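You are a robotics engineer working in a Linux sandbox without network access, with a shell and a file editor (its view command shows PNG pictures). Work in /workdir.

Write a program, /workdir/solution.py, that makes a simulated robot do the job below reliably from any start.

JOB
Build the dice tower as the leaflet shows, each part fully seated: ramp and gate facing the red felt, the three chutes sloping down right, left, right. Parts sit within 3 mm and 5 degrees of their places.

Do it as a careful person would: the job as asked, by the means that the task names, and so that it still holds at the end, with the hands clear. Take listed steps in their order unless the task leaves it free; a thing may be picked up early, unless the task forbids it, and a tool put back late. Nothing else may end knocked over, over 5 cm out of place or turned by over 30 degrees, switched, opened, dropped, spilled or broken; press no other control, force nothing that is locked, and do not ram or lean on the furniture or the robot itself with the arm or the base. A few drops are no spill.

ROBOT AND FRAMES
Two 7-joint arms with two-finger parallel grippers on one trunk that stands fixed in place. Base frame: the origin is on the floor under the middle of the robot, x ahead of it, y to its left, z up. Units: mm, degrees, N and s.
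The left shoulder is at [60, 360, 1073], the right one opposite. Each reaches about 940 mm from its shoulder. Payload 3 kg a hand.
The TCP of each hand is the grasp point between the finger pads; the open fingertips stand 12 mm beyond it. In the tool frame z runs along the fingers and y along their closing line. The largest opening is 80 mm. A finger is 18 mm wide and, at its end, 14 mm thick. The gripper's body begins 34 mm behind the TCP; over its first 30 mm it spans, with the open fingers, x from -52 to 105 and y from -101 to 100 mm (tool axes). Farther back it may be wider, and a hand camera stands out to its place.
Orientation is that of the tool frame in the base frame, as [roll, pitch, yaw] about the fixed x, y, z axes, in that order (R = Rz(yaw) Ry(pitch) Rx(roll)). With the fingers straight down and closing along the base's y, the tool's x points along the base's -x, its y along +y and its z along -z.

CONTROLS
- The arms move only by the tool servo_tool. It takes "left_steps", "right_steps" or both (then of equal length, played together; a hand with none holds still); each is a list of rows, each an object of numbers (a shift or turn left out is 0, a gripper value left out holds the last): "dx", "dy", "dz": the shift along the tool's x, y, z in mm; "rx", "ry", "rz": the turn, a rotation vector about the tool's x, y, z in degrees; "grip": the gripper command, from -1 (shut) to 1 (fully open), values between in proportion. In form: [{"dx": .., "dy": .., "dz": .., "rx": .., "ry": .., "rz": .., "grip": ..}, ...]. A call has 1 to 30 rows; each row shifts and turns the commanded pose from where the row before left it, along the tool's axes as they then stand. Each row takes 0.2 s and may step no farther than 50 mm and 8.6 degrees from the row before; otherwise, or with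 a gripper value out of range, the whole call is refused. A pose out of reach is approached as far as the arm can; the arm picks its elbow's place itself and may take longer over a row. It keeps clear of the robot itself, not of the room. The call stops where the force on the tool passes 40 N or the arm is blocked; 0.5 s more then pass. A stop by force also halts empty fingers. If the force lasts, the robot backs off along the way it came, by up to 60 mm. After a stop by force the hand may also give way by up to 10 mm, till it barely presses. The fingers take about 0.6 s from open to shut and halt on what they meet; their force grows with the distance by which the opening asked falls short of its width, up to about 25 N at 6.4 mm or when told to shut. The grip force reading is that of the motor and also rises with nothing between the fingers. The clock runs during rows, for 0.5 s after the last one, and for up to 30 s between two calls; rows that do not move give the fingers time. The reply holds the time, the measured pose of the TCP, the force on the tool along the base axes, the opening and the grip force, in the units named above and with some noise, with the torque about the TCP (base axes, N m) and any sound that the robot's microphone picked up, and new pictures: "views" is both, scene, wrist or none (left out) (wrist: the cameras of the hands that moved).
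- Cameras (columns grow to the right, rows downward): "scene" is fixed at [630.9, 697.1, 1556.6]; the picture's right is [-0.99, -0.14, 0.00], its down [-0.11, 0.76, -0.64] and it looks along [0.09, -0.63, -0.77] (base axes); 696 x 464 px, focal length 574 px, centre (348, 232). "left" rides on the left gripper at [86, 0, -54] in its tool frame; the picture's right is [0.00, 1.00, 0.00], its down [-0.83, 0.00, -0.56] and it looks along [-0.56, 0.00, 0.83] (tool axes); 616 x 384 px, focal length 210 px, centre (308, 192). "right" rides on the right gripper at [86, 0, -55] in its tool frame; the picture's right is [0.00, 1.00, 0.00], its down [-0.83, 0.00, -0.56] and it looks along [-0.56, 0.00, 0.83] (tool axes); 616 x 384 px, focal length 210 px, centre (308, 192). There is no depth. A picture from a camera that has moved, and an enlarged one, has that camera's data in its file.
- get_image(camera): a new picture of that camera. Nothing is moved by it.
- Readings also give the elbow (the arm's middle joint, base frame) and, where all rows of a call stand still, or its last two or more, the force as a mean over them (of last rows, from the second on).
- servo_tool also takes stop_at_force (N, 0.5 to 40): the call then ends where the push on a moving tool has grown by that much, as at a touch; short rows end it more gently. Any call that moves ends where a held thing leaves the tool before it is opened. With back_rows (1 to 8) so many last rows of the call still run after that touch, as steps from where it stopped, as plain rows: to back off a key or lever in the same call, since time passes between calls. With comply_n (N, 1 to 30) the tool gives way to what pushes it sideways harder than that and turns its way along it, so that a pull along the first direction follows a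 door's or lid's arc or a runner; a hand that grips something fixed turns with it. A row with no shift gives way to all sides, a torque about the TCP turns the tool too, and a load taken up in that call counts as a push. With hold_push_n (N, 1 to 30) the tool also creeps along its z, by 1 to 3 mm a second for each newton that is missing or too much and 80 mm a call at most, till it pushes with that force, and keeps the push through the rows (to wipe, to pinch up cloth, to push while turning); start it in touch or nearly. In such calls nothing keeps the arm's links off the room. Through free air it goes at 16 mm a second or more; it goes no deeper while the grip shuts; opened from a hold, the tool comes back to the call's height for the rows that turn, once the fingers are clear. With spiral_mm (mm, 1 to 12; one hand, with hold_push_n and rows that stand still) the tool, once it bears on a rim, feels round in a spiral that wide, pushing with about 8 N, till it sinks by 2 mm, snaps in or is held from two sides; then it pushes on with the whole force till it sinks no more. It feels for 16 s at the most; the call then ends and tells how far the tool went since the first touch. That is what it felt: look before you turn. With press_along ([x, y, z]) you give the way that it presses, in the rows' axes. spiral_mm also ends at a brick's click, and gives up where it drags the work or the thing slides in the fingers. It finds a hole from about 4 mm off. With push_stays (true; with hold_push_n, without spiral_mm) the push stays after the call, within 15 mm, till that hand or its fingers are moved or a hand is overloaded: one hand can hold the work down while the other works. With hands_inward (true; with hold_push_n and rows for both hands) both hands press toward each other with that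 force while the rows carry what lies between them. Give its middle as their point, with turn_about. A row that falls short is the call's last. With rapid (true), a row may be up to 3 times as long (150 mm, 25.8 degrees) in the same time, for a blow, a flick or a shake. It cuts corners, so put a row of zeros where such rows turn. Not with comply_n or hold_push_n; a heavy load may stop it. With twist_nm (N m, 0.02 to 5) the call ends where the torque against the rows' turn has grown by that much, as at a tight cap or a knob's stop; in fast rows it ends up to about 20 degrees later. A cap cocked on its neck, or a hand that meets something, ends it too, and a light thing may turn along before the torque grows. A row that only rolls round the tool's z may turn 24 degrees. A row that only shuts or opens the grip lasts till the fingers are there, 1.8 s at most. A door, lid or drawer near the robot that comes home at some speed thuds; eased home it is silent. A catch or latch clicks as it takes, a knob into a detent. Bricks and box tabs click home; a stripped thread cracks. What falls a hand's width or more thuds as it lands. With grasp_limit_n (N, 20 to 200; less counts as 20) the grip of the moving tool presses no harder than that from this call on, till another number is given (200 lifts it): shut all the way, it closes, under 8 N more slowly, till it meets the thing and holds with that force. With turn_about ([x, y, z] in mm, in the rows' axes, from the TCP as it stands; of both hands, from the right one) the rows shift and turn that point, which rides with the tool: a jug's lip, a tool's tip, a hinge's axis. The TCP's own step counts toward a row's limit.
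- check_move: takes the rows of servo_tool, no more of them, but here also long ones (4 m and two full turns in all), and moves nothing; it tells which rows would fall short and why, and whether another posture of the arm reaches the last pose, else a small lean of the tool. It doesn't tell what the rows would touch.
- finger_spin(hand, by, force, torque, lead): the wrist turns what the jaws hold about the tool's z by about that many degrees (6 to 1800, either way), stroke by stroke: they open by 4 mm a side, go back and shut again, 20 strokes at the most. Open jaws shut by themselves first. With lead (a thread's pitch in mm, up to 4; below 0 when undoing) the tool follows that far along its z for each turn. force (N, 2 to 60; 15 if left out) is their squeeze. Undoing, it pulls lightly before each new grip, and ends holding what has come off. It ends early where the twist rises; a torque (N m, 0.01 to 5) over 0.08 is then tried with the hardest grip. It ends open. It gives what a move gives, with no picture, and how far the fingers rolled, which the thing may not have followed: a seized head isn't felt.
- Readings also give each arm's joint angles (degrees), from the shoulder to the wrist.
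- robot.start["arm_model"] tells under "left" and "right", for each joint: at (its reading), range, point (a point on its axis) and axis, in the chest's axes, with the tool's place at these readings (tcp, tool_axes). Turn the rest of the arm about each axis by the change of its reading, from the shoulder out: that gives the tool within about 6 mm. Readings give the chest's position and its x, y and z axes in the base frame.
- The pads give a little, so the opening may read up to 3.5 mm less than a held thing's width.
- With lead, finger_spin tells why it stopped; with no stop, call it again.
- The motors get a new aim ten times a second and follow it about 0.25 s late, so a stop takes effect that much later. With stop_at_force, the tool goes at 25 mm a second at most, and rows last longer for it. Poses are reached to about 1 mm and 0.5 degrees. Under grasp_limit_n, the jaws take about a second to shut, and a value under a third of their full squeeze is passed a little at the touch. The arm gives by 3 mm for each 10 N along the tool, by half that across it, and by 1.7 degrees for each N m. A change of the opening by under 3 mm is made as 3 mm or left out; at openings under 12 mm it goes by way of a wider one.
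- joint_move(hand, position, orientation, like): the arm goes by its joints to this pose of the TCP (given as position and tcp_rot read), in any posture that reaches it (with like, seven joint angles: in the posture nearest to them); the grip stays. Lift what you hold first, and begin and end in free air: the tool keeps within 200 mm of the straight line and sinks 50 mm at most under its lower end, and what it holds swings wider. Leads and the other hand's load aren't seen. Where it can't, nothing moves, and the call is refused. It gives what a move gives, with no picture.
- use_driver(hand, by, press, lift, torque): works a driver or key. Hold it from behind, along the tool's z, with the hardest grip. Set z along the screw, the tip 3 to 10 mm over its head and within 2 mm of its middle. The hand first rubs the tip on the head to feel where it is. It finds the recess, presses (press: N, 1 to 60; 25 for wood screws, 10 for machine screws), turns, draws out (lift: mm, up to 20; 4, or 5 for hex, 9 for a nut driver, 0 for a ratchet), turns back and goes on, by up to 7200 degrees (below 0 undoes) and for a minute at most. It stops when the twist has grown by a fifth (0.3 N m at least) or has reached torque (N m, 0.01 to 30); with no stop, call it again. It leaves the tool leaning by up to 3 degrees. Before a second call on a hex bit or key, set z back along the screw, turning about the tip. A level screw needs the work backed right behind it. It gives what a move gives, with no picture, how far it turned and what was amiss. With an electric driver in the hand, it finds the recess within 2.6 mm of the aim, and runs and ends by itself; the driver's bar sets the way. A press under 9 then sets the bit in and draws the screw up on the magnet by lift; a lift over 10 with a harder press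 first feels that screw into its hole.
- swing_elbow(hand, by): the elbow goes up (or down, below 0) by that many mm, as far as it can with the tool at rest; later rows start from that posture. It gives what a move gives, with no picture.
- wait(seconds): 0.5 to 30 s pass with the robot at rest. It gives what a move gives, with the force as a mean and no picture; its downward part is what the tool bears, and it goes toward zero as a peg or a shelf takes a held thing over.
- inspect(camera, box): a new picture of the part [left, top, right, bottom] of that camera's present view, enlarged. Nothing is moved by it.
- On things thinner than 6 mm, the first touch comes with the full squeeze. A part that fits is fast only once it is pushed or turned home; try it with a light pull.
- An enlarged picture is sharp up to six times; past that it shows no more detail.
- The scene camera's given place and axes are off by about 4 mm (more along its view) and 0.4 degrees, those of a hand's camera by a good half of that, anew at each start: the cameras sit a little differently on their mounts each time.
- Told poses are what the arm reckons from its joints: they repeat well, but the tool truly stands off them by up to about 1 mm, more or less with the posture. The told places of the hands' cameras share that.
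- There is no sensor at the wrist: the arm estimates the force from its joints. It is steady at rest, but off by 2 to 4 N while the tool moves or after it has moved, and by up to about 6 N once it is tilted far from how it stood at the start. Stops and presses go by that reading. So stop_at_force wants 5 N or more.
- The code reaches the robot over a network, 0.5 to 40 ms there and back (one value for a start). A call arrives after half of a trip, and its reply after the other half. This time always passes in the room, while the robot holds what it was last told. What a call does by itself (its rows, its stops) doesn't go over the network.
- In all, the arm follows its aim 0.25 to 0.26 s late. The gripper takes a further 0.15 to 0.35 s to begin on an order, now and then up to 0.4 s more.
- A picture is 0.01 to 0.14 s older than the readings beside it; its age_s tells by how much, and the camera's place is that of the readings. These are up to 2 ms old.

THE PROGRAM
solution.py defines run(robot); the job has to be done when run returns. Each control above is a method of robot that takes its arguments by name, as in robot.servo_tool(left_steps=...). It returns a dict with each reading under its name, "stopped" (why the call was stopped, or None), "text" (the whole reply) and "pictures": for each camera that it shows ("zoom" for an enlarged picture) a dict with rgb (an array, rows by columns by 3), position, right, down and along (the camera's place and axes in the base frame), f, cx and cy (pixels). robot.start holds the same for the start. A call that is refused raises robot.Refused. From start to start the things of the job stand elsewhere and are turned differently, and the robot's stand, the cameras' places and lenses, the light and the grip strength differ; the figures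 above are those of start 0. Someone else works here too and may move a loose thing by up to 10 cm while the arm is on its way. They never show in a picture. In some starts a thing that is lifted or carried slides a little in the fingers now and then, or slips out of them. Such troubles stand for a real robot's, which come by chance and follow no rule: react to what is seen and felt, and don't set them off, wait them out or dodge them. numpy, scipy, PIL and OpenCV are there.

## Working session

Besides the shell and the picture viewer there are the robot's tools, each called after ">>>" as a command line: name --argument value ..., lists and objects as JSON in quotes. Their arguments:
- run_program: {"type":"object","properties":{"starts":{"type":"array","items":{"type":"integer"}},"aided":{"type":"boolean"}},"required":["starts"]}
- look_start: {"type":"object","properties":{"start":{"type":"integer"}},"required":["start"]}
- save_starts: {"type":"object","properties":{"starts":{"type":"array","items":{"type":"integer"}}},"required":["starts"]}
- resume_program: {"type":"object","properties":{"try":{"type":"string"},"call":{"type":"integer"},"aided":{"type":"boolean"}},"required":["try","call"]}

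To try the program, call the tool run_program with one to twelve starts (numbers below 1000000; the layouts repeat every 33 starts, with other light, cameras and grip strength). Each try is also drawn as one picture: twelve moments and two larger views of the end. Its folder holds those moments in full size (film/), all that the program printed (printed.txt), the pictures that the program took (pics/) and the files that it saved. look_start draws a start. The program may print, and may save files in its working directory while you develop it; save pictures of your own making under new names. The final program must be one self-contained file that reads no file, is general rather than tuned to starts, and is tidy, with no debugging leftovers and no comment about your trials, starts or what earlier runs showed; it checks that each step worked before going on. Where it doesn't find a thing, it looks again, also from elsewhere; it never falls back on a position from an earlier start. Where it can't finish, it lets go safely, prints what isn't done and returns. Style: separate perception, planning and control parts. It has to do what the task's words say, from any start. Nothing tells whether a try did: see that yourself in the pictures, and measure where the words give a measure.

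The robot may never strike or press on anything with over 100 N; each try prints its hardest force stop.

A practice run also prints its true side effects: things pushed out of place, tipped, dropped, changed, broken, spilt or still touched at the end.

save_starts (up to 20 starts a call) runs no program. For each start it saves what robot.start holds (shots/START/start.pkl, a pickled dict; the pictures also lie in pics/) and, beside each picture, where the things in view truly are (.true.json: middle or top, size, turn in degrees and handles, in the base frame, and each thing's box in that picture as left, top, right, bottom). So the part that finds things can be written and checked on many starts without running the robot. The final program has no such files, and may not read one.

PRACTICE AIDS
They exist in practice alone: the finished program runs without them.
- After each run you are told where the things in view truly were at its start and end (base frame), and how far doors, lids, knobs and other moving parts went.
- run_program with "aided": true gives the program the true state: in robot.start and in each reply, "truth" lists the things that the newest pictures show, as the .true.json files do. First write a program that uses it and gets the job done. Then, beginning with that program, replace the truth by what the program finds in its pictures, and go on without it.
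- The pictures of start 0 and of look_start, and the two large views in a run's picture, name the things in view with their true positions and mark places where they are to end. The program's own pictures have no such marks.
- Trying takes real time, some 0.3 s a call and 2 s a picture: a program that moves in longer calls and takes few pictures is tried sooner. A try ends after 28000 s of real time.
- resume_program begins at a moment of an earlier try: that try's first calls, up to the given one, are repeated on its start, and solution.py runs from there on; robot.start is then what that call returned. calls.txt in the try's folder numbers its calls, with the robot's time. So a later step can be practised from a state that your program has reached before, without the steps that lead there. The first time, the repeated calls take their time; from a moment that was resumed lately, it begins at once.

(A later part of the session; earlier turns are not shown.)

```bash
cd /workdir; cat src/h_job.py
```

```text
from g_act import *
#--


# ======================================================================================
# Control: the job
# ======================================================================================

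# Where each camera looks from: its place relative to the board's middle, the hand's yaw and pitch.
STATIONS = {"left": [((-170, 190, 280), 0, 8), ((-10, 300, 270), -90, 15),
                     ((110, 130, 290), -170, 25), ((-170, 0, 210), 0, -15)],
            "right": [((-170, -170, 280), 0, 8), ((-40, -290, 270), 90, 15), ((60, -150, 290), 175, 25)]}
HOVER = SAG + 14
# Where a part is aimed, relative to its place, at each attempt to seat it.
ATTEMPTS = [(0, 0), (0, 0), (0, 0.6), (0, -0.6), (0.6, 0), (-0.6, 0), (0.6, 0.6), (-0.6, -0.6), (-0.6, 0.6), (0.6, -0.6)]
MOST_SURVEYS, MOST_MISSES, MOST_TRANSFERS = 25, 5, 50


class Job:
    def __init__(self, robot):
        self.robot = robot
        self.arms = {hand: Arm(robot, hand) for hand in HANDS}
        self.world = World(None)
        self.planner = Planner(robot.start, self.world)
        self.busy = None
        self.calibrated, self.misses, self.transfers = False, 0, 0

    # ---- the whole job -----------------------------------------------------------------

    def build(self):
        """Builds the tower; returns whether a last look round has found it complete."""
        for _ in range(MOST_SURVEYS):
            try:
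                self.survey()
                if len(self.world.built) == len(LEAFLET_STEPS):
                    return True
                while len(self.world.built) < len(LEAFLET_STEPS) and self.transfers < MOST_TRANSFERS:
                    self.next_move()
            except (Trouble, self.robot.Refused) as trouble:
                print("Looking again:", trouble)
                log("TROUBLE", trouble)
                self.let_go()
            if self.misses >= MOST_MISSES:
                break
        return False

    def next_move(self):
        choice = self.planner.next_transfer()
        if choice is None:
            self.misses += 1
            self.planner.barred.clear()
            raise Trouble("no " + LEAFLET_STEPS[len(self.world.built)].label + " in sight and in reach")
        body, transfer = choice
        arm = self.use(transfer.hand)
        arm.raise_elbow()
        log(LEAFLET_STEPS[len(self.world.built)].label.upper(), body.shape.name, body, transfer.hand, "final" if transfer.final else "aside", transfer.grasp[:3, 3], "lean", round(lean_of(transfer.source @ transfer.grasp @ FINGERS_DOWN)), round(lean_of(transfer.target @ transfer.grasp @ FINGERS_DOWN)), "yaw", round(swing_and_spin(transfer.source @ transfer.grasp)[1]), round(swing_and_spin(transfer.target @ transfer.grasp)[1]))
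        if self.in_reach(arm, body, transfer) and self.pick(arm, body, transfer):
            self.transfers += 1
            if transfer.final:
                self.seat(arm, LEAFLET_STEPS[len(self.world.built)], transfer.target)
            else:
                self.set_down(arm, transfer.target)
            self.world.adopt_seated()
            self.misses = 0

    def in_reach(self, arm, body, transfer):
        """Asks the arm whether it can make the transfer; if not, the planner is told which end fails."""
        relief, way, here = travel_relief(self.world, body), [], arm.tool
        load = apply(inverse(transfer.grasp), body.shape.feet)
        for where, carrying in ((transfer.source, load[:0]), (transfer.target, load)):
            tool = where @ transfer.grasp
            above = shift(z=HOVER + 15) @ tool
            ways = ways_over(relief, arm.reach, here, above, transfer.width, carrying)
            way, here = arm.first_possible(way + legs + [tool] for legs in ways), tool
            if way is None:
                self.planner.barred.append((arm.hand, tool))
                return False
        return True

    # ---- getting about -----------------------------------------------------------------

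    def try_travel(self, arm, goal, relief=None):
        """Moves the hand over everything to the goal. Returns whether the arm got there."""
        relief = relief or travel_relief(self.world, arm.held)
        for _ in range(3):
            way = arm.first_possible(ways_over(relief, arm.reach, arm.tool, goal, arm.opening, arm.load))
            if way is None:
                arm.raise_elbow()
            elif not arm.follow(way, 25 if arm.held else 35):
                raise Trouble("the arm was stopped on its way")
            if np.all(np.less(gap(arm.tool, goal), (4, 3))):
                return True
        return False

    def travel(self, arm, goal):
        if not self.try_travel(arm, goal):
            self.planner.barred.append((arm.hand, goal))
            raise Trouble("the arm can't get there")

    def park(self, arm):
        """Brings the hand back beside the trunk, with the arm in an easy posture."""
        rest = tool_pose(arm.reach.shoulder + [370, 80 * arm.reach.side, 10])
        if gap(arm.tool, rest)[0] < 20:
            return
        arm.raise_elbow()
        if not self.try_travel(arm, rest):
            arm.follow([shift(z=max(rest[2, 3] + 40 - arm.tool[2, 3], 0)) @ arm.tool], 20)
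        if np.abs(arm.joints[[0, 2]]).max() > 30 or gap(arm.tool, rest)[0] > 20:
            arm.unwind(rest)

    def use(self, hand):
        """Gets the other arm out of this one's way."""
        if self.busy != hand:
            self.park(self.arms[HANDS[1 - HANDS.index(hand)]])
            self.busy = hand
        return self.arms[hand]

    def let_go(self):
        """Sets down what a hand still holds, and draws the hand up."""
        arm = self.arms.get(self.busy)
        try:
            if arm and arm.held:
                arm.follow([shift(z=30) @ arm.tool], 5)
                self.set_down(arm, self.planner.resting_place(arm.held, arm.hand, arm.grasp, arm.width))
        except Trouble as trouble:
            print("While setting down:", trouble)
            log("TROUBLE2", trouble)

    # ---- looking -----------------------------------------------------------------------

    def survey(self):
        """Looks from all round and finds the board, the base, what is built and the loose parts."""
        world = self.world
        if world.board is None:
            self.find_the_board()
        pictures, details = self.go_round()
        balance_on_board(pictures, world)
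        if not self.calibrated:
            find_board(pictures, world)
            balance_on_board(pictures, world)
        where = find_base(pictures, world)
        if where is None:
            self.misses += 1
            raise Trouble("the base is not in sight")
        if self.calibrated:
            move_together(world.tower[::-1], where)
        else:
            world.base = base = Body(BASE, where)
            self.calibrated = True
            score = fit([base], pictures + details, (), doubt(8, (0.3, 0.3, 8)), (5, 3, 1.5, 0.6, 0.6),
                [arm.camera for arm in self.arms.values()])
            find_board(pictures, world)
            world.leaflet = find_leaflet(pictures, world.board)
            log("calibrated", score, base, world.board, world.leaflet, *[arm.camera.mount[:3, 3] for arm in self.arms.values()])
        self.take_stock(pictures)

    def find_the_board(self):
        pictures = [arm.first_picture for arm in self.arms.values()]
        pictures.append(Picture(self.robot.get_image(camera="scene")["pictures"]["scene"], Camera()))
        for picture in pictures:
            balance_on_room(picture)
        self.world.board = find_board_roughly(pictures)
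        if self.world.board is None:
            raise Trouble("the work board is not in sight")

    def go_round(self):
        """Pictures from all stations and, till the cameras are calibrated, enlarged ones of the base."""
        world, pictures, details = self.world, [], []
        relief = survey_relief(world)
        aside = 35 * min(self.misses, 2) * turn("z", 130 * self.misses)[:3, 0] + 20 * min(self.misses, 3) * UP
        for hand in sorted(HANDS, key=lambda hand: hand != self.busy):
            arm = self.use(hand)
            self.try_travel(arm, clear_of(relief, arm.reach, arm.tool, arm.opening), relief)
            arm.open(FULL_OPENING)
            for lens, yaw, pitch in STATIONS[hand]:
                tool = arm.reach.viewpoint(world.board.middle + lens + aside, yaw, pitch)
                tool = clear_of(relief, arm.reach, tool, arm.opening)
                if not self.try_travel(arm, tool, relief):
                    self.park(arm)
                    self.try_travel(arm, tool, relief)
                pictures.append(arm.look())
                felt = None if self.calibrated else find_felt(pictures, world.board)
                if felt is not None:
                    details.append(arm.look(felt[:3, 3], 90))
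        return pictures, details

    def take_stock(self, pictures):
        world = self.world
        coming = [Body(step.shape, world.place(step)) for step in LEAFLET_STEPS[len(world.built):][:1]]
        missing = [is_missing(body, pictures, world.tower + coming) for body in world.built]
        del world.built[(missing + [True]).index(True):]
        steps = LEAFLET_STEPS[len(world.built):]
        hints = [Body(step.shape, shift(z=rise) @ world.place(step))
                 for step in steps[:1] + steps[-1:] for rise in (0, step.entry / 2, step.entry)]
        world.loose = find_loose_parts([step.shape for step in steps], pictures, world, 120 + 40 * self.misses, hints) if steps else []
        world.adopt_seated()
        log("stock", len(world.built), len(world.loose), world.base)

    def look_at_part(self, arm, body):
        """Corrects a loose part's pose from close by. Returns whether it lies the way round that was believed."""
        picture, believed = arm.look(body.middle, body.shape.radius + 6), body.pose
        score = fit([body], [picture], self.world.kit, doubt(2.5, 3), (3.5, 1.2, 0.5))
        log("  part", score, twist_between(believed, body.pose) * [1, 1, 1, 57.3, 57.3, 57.3])
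        if score < 0.52:
            body.pose = believed
            raise Trouble("the %s is not where it was" % body.shape.name)
        scores = likenesses(body, [picture], self.world.kit)
        log("  ways", scores, body.lead)
        scores[0] += body.lead
        take_likeliest(body, scores)
        body.lead = scores.max() - np.sort(np.r_[0, scores])[-2]
        return scores.argmax() == 0

    def check_surroundings(self, arm):
        picture = arm.look()
        for body in besides(self.world.kit, arm.held):
            if is_missing(body, [picture], self.world.kit):
                raise Trouble("the %s has been moved" % body.shape.name)

    def look_at_hand(self, arm, picture=None):
        """Measures how the held part sits in the fingers. Returns whether it could be made out."""
        picture = picture or arm.look(arm.held.middle - SAG / 2 * UP, arm.held.shape.radius + 12)
        seen = find_in_hand(arm.held, picture, self.world.tower)
        arm.grasp = inverse(arm.held.pose) @ arm.tool
        return seen

    def look_at_joint(self, arm, step, radius):
        """Measures the held part and the place for it in one picture."""
        picture = arm.look((arm.held.middle + self.world.place(step)[:3, 3]) / 2, radius)
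        if not self.look_at_hand(arm, picture):
            raise Trouble("the held %s can't be made out" % arm.held.shape.name)
        if not find_tower_again(self.world, picture):
            raise Trouble("the base is not where it was")

    # ---- handling ----------------------------------------------------------------------

    def pick(self, arm, body, transfer):
        """Takes the part and lifts it a little. Returns False if a close look calls for another plan."""
        world = self.world
        body.pose = transfer.source
        relief = Relief(world.board, world.things(body), body)
        tool = body.pose @ transfer.grasp
        above = body.top - tool[2, 3] + 34
        opening = roomy_opening(relief, tool, transfer.width)
        self.travel(arm, drawn_out(tool, above))
        arm.open(opening)
        self.check_surroundings(arm)
        if not self.look_at_part(arm, body):
            return False
        tool = body.pose @ transfer.grasp
        tool = shift(z=np.clip(-grip_room(relief, tool[None], np.array([transfer.width]), FINGER_SLACK)[0], 0, 2)) @ tool
        arm.follow([drawn_out(tool, above - 8), tool], 5, stop_at_force=9)
        if gap(arm.tool, tool)[0] < 3.5 and arm.close_on(body, transfer.width):
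            arm.follow([shift(z=HOVER) @ arm.tool], 6)
            if not self.look_at_hand(arm):
                raise Trouble("the held %s can't be made out" % body.shape.name)
            return True
        arm.open(opening)
        arm.follow([drawn_out(arm.tool, above)], 6)
        self.planner.barred.append((arm.hand, tool))
        raise Trouble("the fingers didn't get hold of the %s" % body.shape.name)

    def seat(self, arm, step, target):
        """Lowers the held part into its place in the tower, and lets go once it is down."""
        world, body = self.world, arm.held
        twin = inverse(world.place(step)) @ target

        def tool_at(height):
            return world.aim(step) @ shift(*aside, height) @ twin @ arm.grasp

        for aside in ATTEMPTS:
            for _ in range(4):
                self.travel(arm, tool_at(step.entry + HOVER))
                self.look_at_joint(arm, step, 66)
                if not self.has_room(arm, world.aim(step) @ twin):
                    raise Trouble("the %s has shifted too far in the fingers" % body.shape.name)
                if np.all(np.less(gap(arm.tool, tool_at(step.entry + HOVER)), (8, 6))):
                    break
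            arm.follow([tool_at(step.entry + 12), tool_at(step.entry + 4)], 4, stop_at_force=9)
            self.look_at_joint(arm, step, 52)
            if np.any(np.greater(gap(arm.tool, tool_at(step.entry + 4)), (3, 3))):
                arm.follow([shift(z=HOVER) @ arm.tool], 5)
                continue
            arm.follow([tool_at(step.entry + 1.2), tool_at(-0.8)], 1.6, stop_at_force=8)
            log("  seat", aside, world.offset(body, step)[:3, 3], yaw_of(world.offset(body, step)), lean_of(world.offset(body, step)))
            if world.offset(body, step)[2, 3] < 1.5:
                self.release(arm)
                picture = arm.look(body.middle, 55)
                find_tower_again(world, picture)
                if fit([body], [picture], world.kit, doubt(2, 2.5), (3, 1, 0.4)) < 0.45:
                    raise Trouble("the %s doesn't show in its place" % step.label)
                log("  placed", match_score([body], [picture], world.kit)[0], world.offset(body, step)[:3, 3], yaw_of(world.offset(body, step)), lean_of(world.offset(body, step)))
                return
            arm.follow([shift(z=step.entry + HOVER - world.offset(body, step)[2, 3]) @ arm.tool], 4)
        raise Trouble("the %s doesn't go in" % step.label)

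    def has_room(self, arm, target):
        """Whether the hand has room at the target with the part as it now sits in the fingers."""
        relief = Relief(self.world.board, self.world.things(arm.held), Body(arm.held.shape, target))
        tool = (target @ arm.grasp)[None]
        return grip_room(relief, tool, np.array([arm.width]), 3)[0] > -4 and arm.reach.posture(tool).strain[0] < 1.15

    def set_down(self, arm, target):
        """Sets the held part down on the board and lets go."""
        body = arm.held
        self.travel(arm, shift(z=HOVER) @ target @ arm.grasp)
        self.look_at_hand(arm)
        if not self.has_room(arm, target):
            target = self.planner.resting_place(body, arm.hand, arm.grasp, arm.width)
            self.travel(arm, shift(z=HOVER) @ target @ arm.grasp)
        if arm.follow([shift(z=12) @ target @ arm.grasp, shift(z=4) @ target @ arm.grasp], 4, stop_at_force=9):
            arm.follow([shift(z=-1.5) @ target @ arm.grasp], 1.6, stop_at_force=7)
        self.release(arm)
        self.look_at_part(arm, body)

    def release(self, arm):
        body, relief = arm.held, Relief(self.world.board, self.world.things(arm.held), arm.held)
        arm.open(roomy_opening(relief, arm.tool, arm.width))
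        arm.follow([drawn_out(arm.tool, body.top - arm.tool[2, 3] + 32)], 6)


def run(robot):
    job = Job(robot)
    done = job.build()
    for arm in job.arms.values():
        job.park(arm)
    if not done:
        print("Not done:", ", ".join(step.label for step in LEAFLET_STEPS[len(job.world.built):]) or "the last check")
```

```bash
cd /workdir; cat src/g_act.py src/z_dev.py
```

```text
from f_plan import *
#--


# ======================================================================================
# Control: one arm
# ======================================================================================

class Trouble(Exception):
    """Something is not as the robot believed: it has to look round again."""


class Arm:
    """An arm with its gripper and camera, and the part that it holds."""

    MOST_ROWS = 30

    def __init__(self, robot, hand):
        self.robot, self.hand, self.reading = robot, hand, robot.start
        self.reach, self.camera = Reach(robot.start, hand), Camera()
        self.first_picture = Picture(robot.start["pictures"][hand], self.camera, self.tool, self.opening)
        self.held, self.grasp, self.width = None, None, 0.0

    @property
    def tool(self):
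        rotation = Rotation.from_euler("xyz", self.reading[self.hand + "_tcp_rot"], degrees=True)
        return pose(rotation.as_matrix(), self.reading[self.hand + "_position"])

    @property
    def opening(self):
        return float(self.reading[self.hand + "_grip_width"])

    @property
    def joints(self):
        return np.array(self.reading[self.hand + "_joint angles"])

    @property
    def load(self):
        """Points of the held part, in the tool frame."""
        return apply(inverse(self.grasp), self.held.shape.feet) if self.held else np.zeros((0, 3))

    def _rows(self, legs, step, step_turn, pause):
        """Rows along the legs of a way; a leg is a pose or a string of poses."""
        rows, here = [], self.tool
        for leg in legs:
            for target in evenly([here, *np.reshape(leg, (-1, 4, 4))], step, step_turn):
                change, here = inverse(here) @ target, target
                values = np.r_[change[:3, 3], Rotation.from_matrix(change[:3, :3]).as_rotvec(degrees=True)]
                rows.append(dict(zip(("dx", "dy", "dz", "rx", "ry", "rz"), values.tolist())))
            rows += [{"dx": 0.0}] * pause
        return rows

    def _play(self, rows, **options):
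        self.reading = self.robot.servo_tool(**{self.hand + "_steps": rows}, **options)
        if self.held:
            self.held.pose = self.tool @ inverse(self.grasp)

    def first_possible(self, ways):
        """The first of the ways that the arm says it can follow, or None."""
        for legs in ways:
            for coarse in (1, 2, 4):
                rows = self._rows(legs, 100 * coarse, 25 * coarse, 0)
                if len(rows) <= self.MOST_ROWS:
                    break
            try:
                reply = self.robot.check_move(**{self.hand + "_steps": rows})
            except self.robot.Refused:
                continue
            if "every row is in reach" in reply["text"]:
                return legs
            log("  check_move", len(rows), reply["text"][:200])
        return None

    def follow(self, legs, step, **options):
        """Moves along the legs, so many mm a row. Returns whether nothing stopped it."""
        rows = self._rows(legs, step, 7.5, 1) + [{"dx": 0.0}]
        for part in np.array_split(rows, -(-len(rows) // self.MOST_ROWS)):
            self._play(list(part), **options)
            if self.reading["stopped"]:
                break
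        log("   move", self.hand[0], len(rows), twist_between(np.reshape(legs[-1], (-1, 4, 4))[-1], self.tool) * [1, 1, 1, 57.3, 57.3, 57.3], (self.reading["stopped"] or "")[:90], np.array(self.reading[self.hand + "_force"]), self.opening, np.round(self.reading[self.hand + "_joint angles"]).astype(int))
        if self.held and self.reading["stopped"]:
            self.reading = self.robot.wait(seconds=1)
        if self.held and self.opening < self.width / 2:
            self.held = None
            raise Trouble("a part slipped out of the fingers")
        return not self.reading["stopped"]

    def raise_elbow(self):
        """The elbow wanders as the arm works; the planning counts on it being up."""
        if abs(self.joints[2]) > 25:
            before = self.joints  # DEV
            self.reading = self.robot.swing_elbow(hand=self.hand, by=300)
            log("   elbow", before.round(), self.joints.round(), self.reading["stopped"] or "")

    def unwind(self, tool):
        """Goes by the joints to that pose, in the kind of posture that the arm started in."""
        before = self.joints  # DEV
        orientation = Rotation.from_matrix(tool[:3, :3]).as_euler("xyz", degrees=True)
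        self.reading = self.robot.joint_move(hand=self.hand, position=tool[:3, 3].tolist(), orientation=orientation.tolist(),
                                             like=self.robot.start[self.hand + "_joint angles"])
        log("   unwind", before.round(), self.joints.round(), self.reading["stopped"] or "")

    def open(self, opening):
        self.held = None
        if abs(opening - self.opening) > 1.5:
            self._play([{"grip": float(np.clip(2 * opening / FULL_OPENING - 1, -1, 1))}])

    def close_on(self, body, width):
        """Shuts the fingers; returns whether they stand as wide as the part should be."""
        self._play([{"grip": -1.0}])
        log("   shut", self.opening, self.reading[self.hand + "_grasp_force"], self.reading["stopped"] or "")
        if -min(7.5, width / 2) < self.opening - width < 2.5:
            self.held, self.grasp, self.width = body, inverse(body.pose) @ self.tool, width
        return self.held is body

    def look(self, point=None, radius=None):
        """A picture of the whole view, or an enlarged one of a ball round the point."""
        if point is None:
            reply, name = self.robot.get_image(camera=self.hand), self.hand
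        else:
            view = self.first_picture
            local = apply(inverse(self.tool @ LENS), point)
            slant = np.linalg.norm(local) / max(local[2], 30) ** 2
            half = view.size / 2 * np.clip(2 * radius * view.focal * slant / view.size[1], 1 / 6, 1)
            middle = np.clip(local[:2] / max(local[2], 30) * view.focal + view.centre, half, view.size - half)
            reply = self.robot.inspect(camera=self.hand, box=np.r_[middle - half, middle + half].astype(int).tolist())
            name = "zoom"
        return Picture(reply["pictures"][name], self.camera, self.tool, self.opening)
#--


import pickle, time, traceback
_run, _init = run, Job.__init__
_JOB = []
def _keep(self, robot):
    _JOB[:] = [self]; _init(self, robot)
Job.__init__ = _keep
def _snap():
    j = _JOB[0]; w = j.world
    b = lambda x: None if x is None else (getattr(x.shape, "name", None) or x.shape.blocks, x.pose.copy(), x.lead)
    return dict(board=b(w.board), base=b(w.base), leaflet=b(w.leaflet), built=[b(x) for x in w.built], loose=[b(x) for x in w.loose],
                arms={h: dict(tool=a.tool, opening=a.opening, grasp=a.grasp, width=a.width, held=w.loose.index(a.held) if a.held in w.loose else None,
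                              mount=a.camera.mount.copy(), cast=a.camera.cast.copy(), table=a.camera.table.copy()) for h, a in j.arms.items()})
class _Rec:
    def __init__(self, robot):
        self._r, self.start, self.Refused, self.calls, self.snaps = robot, robot.start, robot.Refused, [], {}
    def __getattr__(self, name):
        def call(**k):
            try: r = getattr(self._r, name)(**k)
            except self.Refused as e:
                LOG.append(f"REFUSED {name} {e}"); raise
            if r.get("pictures"): self.snaps[len(self.calls)] = _snap(); LOG.append(f"    #{len(self.calls)} {name}")
            if r.get("truth"): LOG.append("    #truth " + str([(t["name"], t.get("middle"), t.get("turn")) for t in r["truth"]])[:1500])
            for key in r:
                if "sound" in key or "hear" in key: LOG.append(f"  SOUND {key} {r[key]}")
            self.calls.append((name, k, r))
            return r
        return call
def run(robot):
    rec = _Rec(robot); t0 = time.process_time()
    try: _run(rec)
    except Exception: LOG.append(traceback.format_exc()); print(traceback.format_exc()[-700:])
    LOG.append(f"cpu {time.process_time() - t0:.0f}")
    open("log.txt", "w").write("\n".join(LOG) + "\n")
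    pickle.dump((robot.start, rec.calls, rec.snaps), open("calls.pkl", "wb"))
```

```bash
cd /workdir; cat src/a_geom.py src/b_kit.py
```

```text
import itertools

import cv2
import numpy as np
from scipy import ndimage
from scipy.linalg import block_diag
from scipy.spatial import ConvexHull
from scipy.spatial.transform import Rotation, Slerp

# ======================================================================================
# Geometry: poses are 4 x 4 matrices in mm, angles are in degrees
# ======================================================================================

UP = np.array([0.0, 0.0, 1.0])


def turn(axis, degrees):
    """Pose that turns about the x, y or z axis."""
    return pose(Rotation.from_euler(axis, degrees, degrees=True).as_matrix())


def shift(x=0.0, y=0.0, z=0.0):
    return pose(position=(x, y, z))


def pose(rotation=np.eye(3), position=(0, 0, 0)):
    result = np.eye(4)
    result[:3, :3], result[:3, 3] = rotation, position
    return result


def inverse(T):
    return np.linalg.inv(T)


def apply(T, points):
    return np.asarray(points, float) @ T[:3, :3].T + T[:3, 3]


def nudged(T, twist):
    """T shifted by twist[:3] and turned about its own origin by twist[3:] (radians)."""
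    return pose((Rotation.from_rotvec(twist[3:]) * Rotation.from_matrix(T[:3, :3])).as_matrix(), T[:3, 3] + twist[:3])


def twist_between(A, B):
    """The twist for which nudged(A, twist) is B."""
    return np.r_[B[:3, 3] - A[:3, 3], Rotation.from_matrix(B[:3, :3] @ A[:3, :3].T).as_rotvec()]


def gap(A, B):
    """Distance and angle between two poses."""
    twist = twist_between(A, B)
    return np.linalg.norm(twist[:3]), np.degrees(np.linalg.norm(twist[3:]))


def evenly(way, step, step_turn):
    """Poses along a way after its first, none more than so many mm and degrees from the one before."""
    way = np.array(way)
    steps = np.cumsum([0] + [max(*np.divide(gap(A, B), (step, step_turn)), 1e-6) for A, B in zip(way, way[1:])])
    marks = np.linspace(0, steps[-1], int(steps[-1]) + 2)[1:]
    rotations = Slerp(steps, Rotation.from_matrix(way[:, :3, :3]))(marks).as_matrix()
    positions = np.transpose([np.interp(marks, steps, way[:, axis, 3]) for axis in range(3)])
    return list(map(pose, rotations, positions))


def yaw_of(T):
    return np.degrees(np.arctan2(T[1, 0] - T[0, 1], T[0, 0] + T[1, 1]))


def lean_of(T):
    return np.degrees(np.arccos(np.clip(T[2, 2], -1, 1)))


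def unit(vectors):
    return vectors / np.maximum(np.linalg.norm(vectors, axis=-1, keepdims=True), 1e-9)


def wrap(degrees):
    return (degrees + 180) % 360 - 180


def log(*items):  # DEV
    def show(x):  # DEV
        if hasattr(x, "pose"):  # DEV
            return f"[{x.middle[0]:.1f} {x.middle[1]:.1f} {x.middle[2]:.1f} y{yaw_of(x.pose):.1f} l{lean_of(x.pose):.1f}]"  # DEV
        return str(np.round(x, 2).tolist()).replace(",", "") if isinstance(x, (np.ndarray, float, np.floating, tuple)) else str(x)  # DEV
    LOG.append(" ".join(map(show, items)))  # DEV
LOG = []  # DEV
from a_geom import *
#--


# ======================================================================================
# The kit: every thing is a union of convex blocks. Its origin is the middle of its
# underside; seen from the felt, x points right and y away.
# ======================================================================================

def box(x, y, z):
    return np.array(list(itertools.product(x, y, z)), float)


def bar(section, x):
    """A (y, z) section drawn out along x."""
    return np.array([(end, y, z) for end in x for y, z in section], float)


def mirrored(block):
    return [block, block * [-1, 1, 1]]


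def around(block, quarters=range(4)):
    return [apply(turn("z", 90 * quarter), block) for quarter in quarters]


class Blocks:
    """Convex blocks that points and rays can be tested against."""

    def __init__(self, blocks):
        self.blocks = blocks
        self.faces = [np.unique(ConvexHull(block).equations.round(5) + 0.0, axis=0) for block in blocks]
        most = max(len(faces) for faces in self.faces)
        self.planes = np.array([np.resize(faces, (most, 4)) for faces in self.faces], np.float32)
        corners = np.vstack(blocks)
        self.corners = corners[ConvexHull(corners).vertices]
        self.middle = (corners.min(0) + corners.max(0)) / 2
        self.size = np.ptp(corners, axis=0)
        self.radius = np.linalg.norm(corners - self.middle, axis=1).max()

    def outside(self, points):
        """Roughly how far points lie outside; below zero inside."""
        return (np.tensordot(points, self.planes[..., :3], (-1, -1)) + self.planes[..., 3]).max(-1).min(-1)

    def cast(self, origin, rays):
        """Distance, surface normal and block number where each ray first hits."""
        slope = np.tensordot(self.planes[..., :3], rays.astype(np.float32), (-1, -1))
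        slope[np.abs(slope) < 1e-7] = 1e-7
        reach = -(self.planes[..., :3] @ origin + self.planes[..., 3]).astype(np.float32)[..., None] / slope
        entries = np.where(slope < 0, reach, -np.inf)
        entry = entries.max(1)
        entry[(entry >= np.where(slope > 0, reach, np.inf).min(1)) | (entry <= 0)] = np.inf
        block, ray = entry.argmin(0), np.arange(len(rays))
        return entry[block, ray], self.planes[block, entries[block, :, ray].argmax(1), :3], block


class Shape(Blocks):
    """A thing's blocks, with points along its edges, inside it (core) and just round it (halo).

    colour: one name, or one for each block. folds: how many turns about z leave it the same.
    pinches: (closing axis, middle of the pads, width, cost) of the ways in which it may be held.
    """

    def __init__(self, name, colour, blocks, folds=1, pinches=(), spacing=2.5):
        super().__init__(blocks)
        self.name, self.folds, self.pinches = name, folds, pinches
        self.paint = [colour] * len(blocks) if isinstance(colour, str) else colour
        self.colour = self.paint[0]
        self.edges, self.tangents = self._edge_points(spacing)
        self.twins = [turn("z", 360 / folds * k) for k in range(folds)]
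        self.hull = Blocks([self.corners])
        cloud = self.middle + np.random.default_rng(0).uniform(-1, 1, (6000, 3)) * (self.size / 2 + 8)
        rim = self.edges[self.hull.outside(self.edges) > -0.1]
        self.feet = np.vstack([self.corners, rim[::len(rim) // 80 + 1]])
        self.core = cloud[self.outside(cloud) < -1][:200]
        self.halo = cloud[np.abs(self.hull.outside(cloud) - 5) < 3][:200]

    def _edge_points(self, spacing):
        points, tangents = [], []
        for block, faces in zip(self.blocks, self.faces):
            on_face = np.abs(block @ faces[:, :3].T + faces[:, 3]) < 0.01
            for i, j in itertools.combinations(range(len(block)), 2):
                length = np.linalg.norm(block[j] - block[i])
                if (on_face[i] & on_face[j]).sum() >= 2 and length > 3:
                    count = max(int(length / spacing), 1)
                    points += [block[i] + (block[j] - block[i]) * (k + 0.5) / count for k in range(count)]
                    tangents += [(block[j] - block[i]) / length] * count
        points, tangents = np.array(points), np.array(tangents)
        across = unit(np.cross(tangents, [0.31, 0.57, 0.76]))
        angles = np.linspace(0, 2 * np.pi, 48, endpoint=False)
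        filled = np.mean([self.outside(points + 0.1 * (np.cos(a) * across + np.sin(a) * np.cross(tangents, across)))
                          < 1e-3 for a in angles], axis=0)
        crease = np.flatnonzero((np.abs(filled - 0.5) > 0.05) & (filled < 0.95))
        crease = crease[np.unique(points[crease].round(1), axis=0, return_index=True)[1]]
        return points[crease], tangents[crease]

    def rests(self, tipping=5):
        """The ways in which it can lie on a level top and bear a tilt of so many degrees, its middle over the origin."""
        poses, weight = {}, self.core.mean(0)
        for *normal, offset in self.hull.faces[0]:
            lying = pose(Rotation.align_vectors([-UP], [normal])[0].as_matrix())
            lying = shift(*-apply(lying, self.middle)[:2], -offset) @ lying
            corners, centre = apply(lying, self.corners), apply(lying, weight)
            sides = ConvexHull(corners[corners[:, 2] < 0.05, :2]).equations
            if -(sides @ [*centre[:2], 1]).max() > centre[2] * np.tan(np.radians(tipping)):
                poses[max(tuple((twin[:3, :3] @ normal).round(1)) for twin in self.twins)] = lying
        return list(poses.values())


OUTER, BORE, SOCKET, SOCKET_DEPTH, LIP_HEIGHT = 28.0, 23.0, 26.4, 6.3, 6.0
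FLOOR, TOWER_Y, SLOT_Y, SLOT_TOP = 4.2, 47.4, -72.95, 21.5
BOARD_SIZE = (550.0, 320.0, 9.0)
LOW_RING_PINCHES = {13: 0, 16: 0.7, 7: 1.5, 21: 5, -2: 8, 26: 10}


def lip(z):
    """One side of the chamfered lip that the next ring slips over."""
    section = [(BORE, 0), (25.3, 0), (25.3, LIP_HEIGHT - 1.9), (24.05, LIP_HEIGHT), (BORE, LIP_HEIGHT)]
    return np.array([(side * y, y, z + rise) for side in (-1, 1) for y, rise in section])


def walls(height, quarters=range(4)):
    return (around(box((-OUTER, OUTER), (BORE, OUTER), (SOCKET_DEPTH, height)), quarters)
            + around(box((-OUTER, OUTER), (SOCKET, OUTER), (0, SOCKET_DEPTH)), quarters))


def ring_pinches(costs):
    """Pinches across a ring at these heights, each with its cost."""
    return [(axis, np.r_[np.roll([0, aside], axis), z], 2 * OUTER, cost + abs(aside) / 8)
            for axis in (0, 1) for z, cost in costs.items() for aside in (0, -12, 12)]


def make_base():
    blocks = [box((-36.9, 36.9), (-82.4, 82.4), (0.2, FLOOR - 0.2))]
    blocks += mirrored(box((29.6, 36.9), (-63.4, 14.05), (2, 18.95)))
    blocks += mirrored(box((29.6, 36.9), (-82.4, -63.4), (2, 20.9)))
    for side in (-1, 1):
        jamb = [(4.35, 2), (9.45, 2), (9.45, SLOT_TOP), (5.95, SLOT_TOP), (4.35, SLOT_TOP - 2.1)]
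        blocks += mirrored(bar([(SLOT_Y + side * y, z) for y, z in jamb], (22, 29.6)))
    stub = lip(FLOOR) * [1, -1, 1]
    stub[:5, 0] = 16.9
    for block in around(lip(FLOOR), (0, 1, 3)) + mirrored(stub):
        block[block[:, 2] == FLOOR, 2] -= 0.2
        blocks.append(block + [0, TOWER_Y, 0])
    felt = box((-29, 29), (-64.4, 17.3), (FLOOR - 0.2, FLOOR + 0.3))
    return Shape("base", ["grey"] * len(blocks) + ["red"], blocks + [felt], spacing=3)


def make_gatehouse():
    front = (-OUTER, -BORE)
    blocks = walls(51, (0, 1, 3)) + around(lip(51)) + [box((-17, 17), front, (35, 51))]
    blocks += mirrored(box((17, OUTER), front, (SOCKET_DEPTH, 51)))
    blocks += mirrored(box((17, OUTER), (-OUTER, -SOCKET), (0, SOCKET_DEPTH)))
    blocks += mirrored(np.array([(x, y, z) for y in front for x, z in ((17, 24.5), (17, 35), (7, 35))]))
    pinches = [pinch for pinch in ring_pinches({42: 0, 33: 0.7, 14: 2.5}) if pinch[0] == 0 or pinch[1][2] > 40]
    return Shape("gatehouse", "grey", blocks, 1, pinches)


def make_chute():
    slope = bar([(BORE, 23.1), (-1.1, 8.9), (-1.1, 7.5), (BORE, 7.5)], (-BORE, BORE))
    return Shape("chute", "orange", walls(18) + around(lip(18)) + around(slope, [1]), 1, ring_pinches(LOW_RING_PINCHES))


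def make_crown():
    blocks = walls(18)
    for span in ((-OUTER, -16.1), (-5.9, 5.9), (16.1, OUTER)):
        blocks += around(box(span, (BORE, OUTER), (18, 26)))
    return Shape("crown", "purple", blocks, 4, ring_pinches(LOW_RING_PINCHES))


def make_fence():
    blocks = [np.vstack([box((-29, 29), (-4, 4), (1.2, 21.9)), box((-27.8, 27.8), (-2.8, 2.8), [0])])]
    for span in ((3.05, 13), (19.1, 29)):
        blocks += mirrored(box(span, (-4, 4), (21.9, 28.8)))
    pinches = [(0, (0, y, z), 58.0, max(z - 27, 0) / 3 + abs(y) / 4)
               for z in (16, 23, 28, 30) for y in (0, -7, 7, -8.5, 8.5)]
    return Shape("fence", "purple", blocks, 2, pinches + [(1, (x, 0, 16), 8.0, 1) for x in (0, -15, 15)], spacing=2)


def make_ramp():
    wedge = bar([(-22.5, 0), (22.5, 0), (22.5, 32), (15, 32), (-22.5, 1.9)], (-22.5, 22.5))
    pinches = [(0, (0, y, z), 45.0, 0.7 * rank)
               for rank, (y, z) in enumerate(((10, 17.5), (12, 20), (8, 12), (12, 13), (0, 9), (15, 26)))]
    pinches += [(2, (x, y, 16), 32.0, 2) for x in (-12, 0, 12) for y in (10, 14)]
    return Shape("ramp", "orange", [wedge], 1, pinches, spacing=1.5)


def make_board():
    half_x, half_y, thickness = BOARD_SIZE[0] / 2, BOARD_SIZE[1] / 2, BOARD_SIZE[2]
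    mat = box((6.2 - half_x, half_x - 6.2), (6.2 - half_y, half_y - 6.2), (-0.3, 0))
    return Shape("board", "green", [mat], 2, spacing=thickness)


BASE, BOARD, RAMP, GATEHOUSE = make_base(), make_board(), make_ramp(), make_gatehouse()
CHUTE, CROWN, FENCE = make_chute(), make_crown(), make_fence()
STOREY = Shape("storey", "grey", walls(30) + around(lip(30)), 4, ring_pinches({18: 0, 11: 1.5, 27: 3, 4: 4}))
FELT = Blocks(BASE.blocks[-1:])


class Step:
    """One step of the leaflet: a part and its place on the base.

    entry: how deep it slides in. snug: whether it has under a millimetre of play.
    follows: how much of the part below's offset it takes over. back: how far it is aimed behind that.
    """

    def __init__(self, label, shape, y, z, entry=LIP_HEIGHT, yaw=0, snug=False, follows=0.7, back=0.0):
        self.label, self.shape, self.entry = label, shape, entry
        self.snug, self.follows, self.back = snug, follows, back
        self.place = shift(0, y, FLOOR + z) @ turn("z", yaw)


LEAFLET_STEPS = [
    Step("ramp", RAMP, TOWER_Y, 0, snug=True, follows=0),
    Step("gatehouse", GATEHOUSE, TOWER_Y, 0, entry=32 - SOCKET_DEPTH, snug=True, follows=1, back=0.5),
    Step("first chute", CHUTE, TOWER_Y, 51),
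    Step("first storey", STOREY, TOWER_Y, 69),
    Step("second chute", CHUTE, TOWER_Y, 99, yaw=180),
    Step("second storey", STOREY, TOWER_Y, 117),
    Step("third chute", CHUTE, TOWER_Y, 147),
    Step("crown", CROWN, TOWER_Y, 165),
    Step("fence", FENCE, SLOT_Y, 0, entry=SLOT_TOP - FLOOR, snug=True, follows=0),
]


class Body:
    """A shape at a pose in the robot's base frame."""

    def __init__(self, shape, where):
        self.shape, self.pose = shape, where
        self.lead = 1.0  # by how much this pose has beaten its look-alikes

    @property
    def middle(self):
        return apply(self.pose, self.shape.middle)

    @property
    def top(self):
        return apply(self.pose, self.shape.corners)[:, 2].max()

    def cast(self, origin, rays):
        distance, normal, block = self.shape.cast(apply(inverse(self.pose), origin), rays @ self.pose[:3, :3])
        return distance, normal @ self.pose[:3, :3].T, block

    def bears(self, other):
        """Whether the other body lies on this one."""
        sunk = apply(inverse(self.pose) @ shift(z=-5) @ other.pose, other.shape.feet)
        return other.middle[2] > self.middle[2] + 3 and self.shape.hull.outside(sunk).min() < -1.5

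    def hides(self, origin, points):
        """Which points lie behind this body, seen from the origin."""
        rays = unit(points - origin)
        near = np.linalg.norm(np.cross(rays, self.middle - origin), axis=1) < self.shape.radius
        hidden = np.zeros(len(points), bool)
        if near.any():
            hidden[near] = self.cast(origin, rays[near])[0] < np.linalg.norm(points[near] - origin, axis=1) - 1
        return hidden


def besides(bodies, *left_out):
    return [body for body in bodies if body is not None and body not in left_out]


# The hand, in the tool frame, as boxes ((x), (y), (z)). A finger's y counts from its pad.
FINGER = [((-9, 9), (0, 15), (-5.5, 10.5)), ((-6, 6), (0, 15), (10.5, 12.5)),
          ((-10, 10), (8, 22), (-14, -5.5)), ((-10.5, 10.5), (11, 26.5), (-34, -14))]
PALM = [((-18, 18), (-103, 103), (-45, -34)), ((-24, 24), (-104, 104), (-70, -45)),
        ((-31, 31), (-104, 104), (-110, -70)), ((-52, -28), (-17, 17), (-81, -42)),
        ((74, 110), (-14, 14), (-82, -46)), ((28, 80), (-8, 8), (-98, -62)),
        ((-48, 48), (-100, 100), (-150, -110))]
PAD_MIDDLE = 3.5
LENS = pose([[0, -0.8266, -0.5628], [1, 0, 0], [0, -0.5628, 0.8266]], (85.7, 0, -54.6))


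def hand_boxes(opening):
    """The corners of the fingers' boxes, then of the palm's."""
    finger = [box(*spans) + [0, opening / 2, 0] for spans in FINGER]
    return finger + [block * [1, -1, 1] for block in finger] + [box(*spans) for spans in PALM]


def drawn_out(tools, distance):
    """The tool moved the steepest way in which its fingers can slide off what is between them."""
    drawn = tools.copy()
    drawn[..., :3, 3] += distance * unit(UP - tools[..., :3, 1] * tools[..., 2:3, 1])
    return drawn


# ======================================================================================
# What is known of the table
# ======================================================================================

class World:
    """The board, the leaflet, the base with the parts built on it, and the loose parts."""

    def __init__(self, board):
        self.board, self.leaflet, self.base = board, None, None
        self.built, self.loose = [], []

    @property
    def tower(self):
        """The base and what is built on it, topmost first."""
        return besides(self.built[::-1] + [self.base])

    @property
    def kit(self):
        return self.tower + self.loose

    @property
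    def height(self):
        return max(body.top for body in self.tower)

    def things(self, *without):
        return besides([self.leaflet] + self.kit, *without)

    def place(self, step):
        return self.base.pose @ step.place

    def offset(self, body, step):
        """The body's pose relative to its place in that step."""
        offsets = [inverse(self.place(step)) @ body.pose @ twin for twin in body.shape.twins]
        return max(offsets, key=np.trace)

    def aim(self, step):
        """Where the next part is to go, given how the one below it sits."""
        if not step.follows:
            return self.place(step)
        below = LEAFLET_STEPS[len(self.built) - 1]
        offset = below.place @ self.offset(self.built[-1], below) @ inverse(below.place)
        aside = step.follows * (apply(offset, step.place[:3, 3]) - step.place[:3, 3])
        return (self.base.pose @ shift(aside[0], aside[1] + step.back) @ step.place
                @ turn("z", step.follows * yaw_of(offset)))

    def adopt_seated(self):
        """Counts as built the loose parts that sit in their places, in the leaflet's order."""
        for step in LEAFLET_STEPS[len(self.built):]:
            for body in self.loose:
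                offset = self.offset(body, step)
                if (body.shape is step.shape and np.hypot(*offset[:2, 3]) < 2.7 and abs(offset[2, 3]) < 1.6
                        and gap(offset, np.eye(4))[1] < 4):
                    body.pose = self.place(step) @ shift(*offset[:2, 3]) @ turn("z", yaw_of(offset))
                    self.loose.remove(body)
                    self.built.append(body)
                    break
            else:
                return

    def beyond(self, points):
        """How far points lie outside the board, seen from above; below zero inside."""
        return (np.abs(apply(inverse(self.board.pose), points)[..., :2]) - np.array(BOARD_SIZE[:2]) / 2).max(-1)


class Relief:
    """The height of the table and of whatever stands on it, millimetre by millimetre."""

    HALF = np.array([500, 600])

    def __init__(self, board, bodies, covered=None):
        """What the body `covered` would cover is left out: the hand that holds it can't touch that."""
        self.low, table = board.pose[:2, 3] - self.HALF, board.pose[2, 3] - BOARD_SIZE[2]
        self.heights = np.full(2 * self.HALF, table, np.float32)
        blocks = [apply(board.pose, box(*[(-size / 2, size / 2) for size in BOARD_SIZE[:2]], [0]))]
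        blocks += [apply(body.pose, block) for body in bodies for block in body.shape.blocks]
        for block in sorted(blocks, key=lambda block: block[:, 2].max()):
            self._paint(block, max(block[:, 2].max(), table))
        if covered is not None:
            self._paint(apply(covered.pose, covered.shape.corners), table)
        self._widened = {}

    def _paint(self, corners, height):
        outline = cv2.convexHull(((corners[:, :2] - self.low)[:, ::-1] * 16).round().astype(np.int32))
        cv2.fillConvexPoly(self.heights, outline, float(height), shift=4)

    def cells(self, points):
        cells = (points[..., :2] - self.low + 0.5).astype(int).clip(0, 2 * self.HALF - 1)
        return cells[..., 0], cells[..., 1]

    def headroom(self, points, margin=(0, 0.0)):
        """For each set of points, how far it could sink and keep a margin (sideways, upward) from everything."""
        if margin not in self._widened:
            self._widened[margin] = cv2.dilate(self.heights, np.ones((2 * margin[0] + 1,) * 2)) + margin[1]
        return (points[..., 2] - self._widened[margin][self.cells(points)]).min(-1)
```

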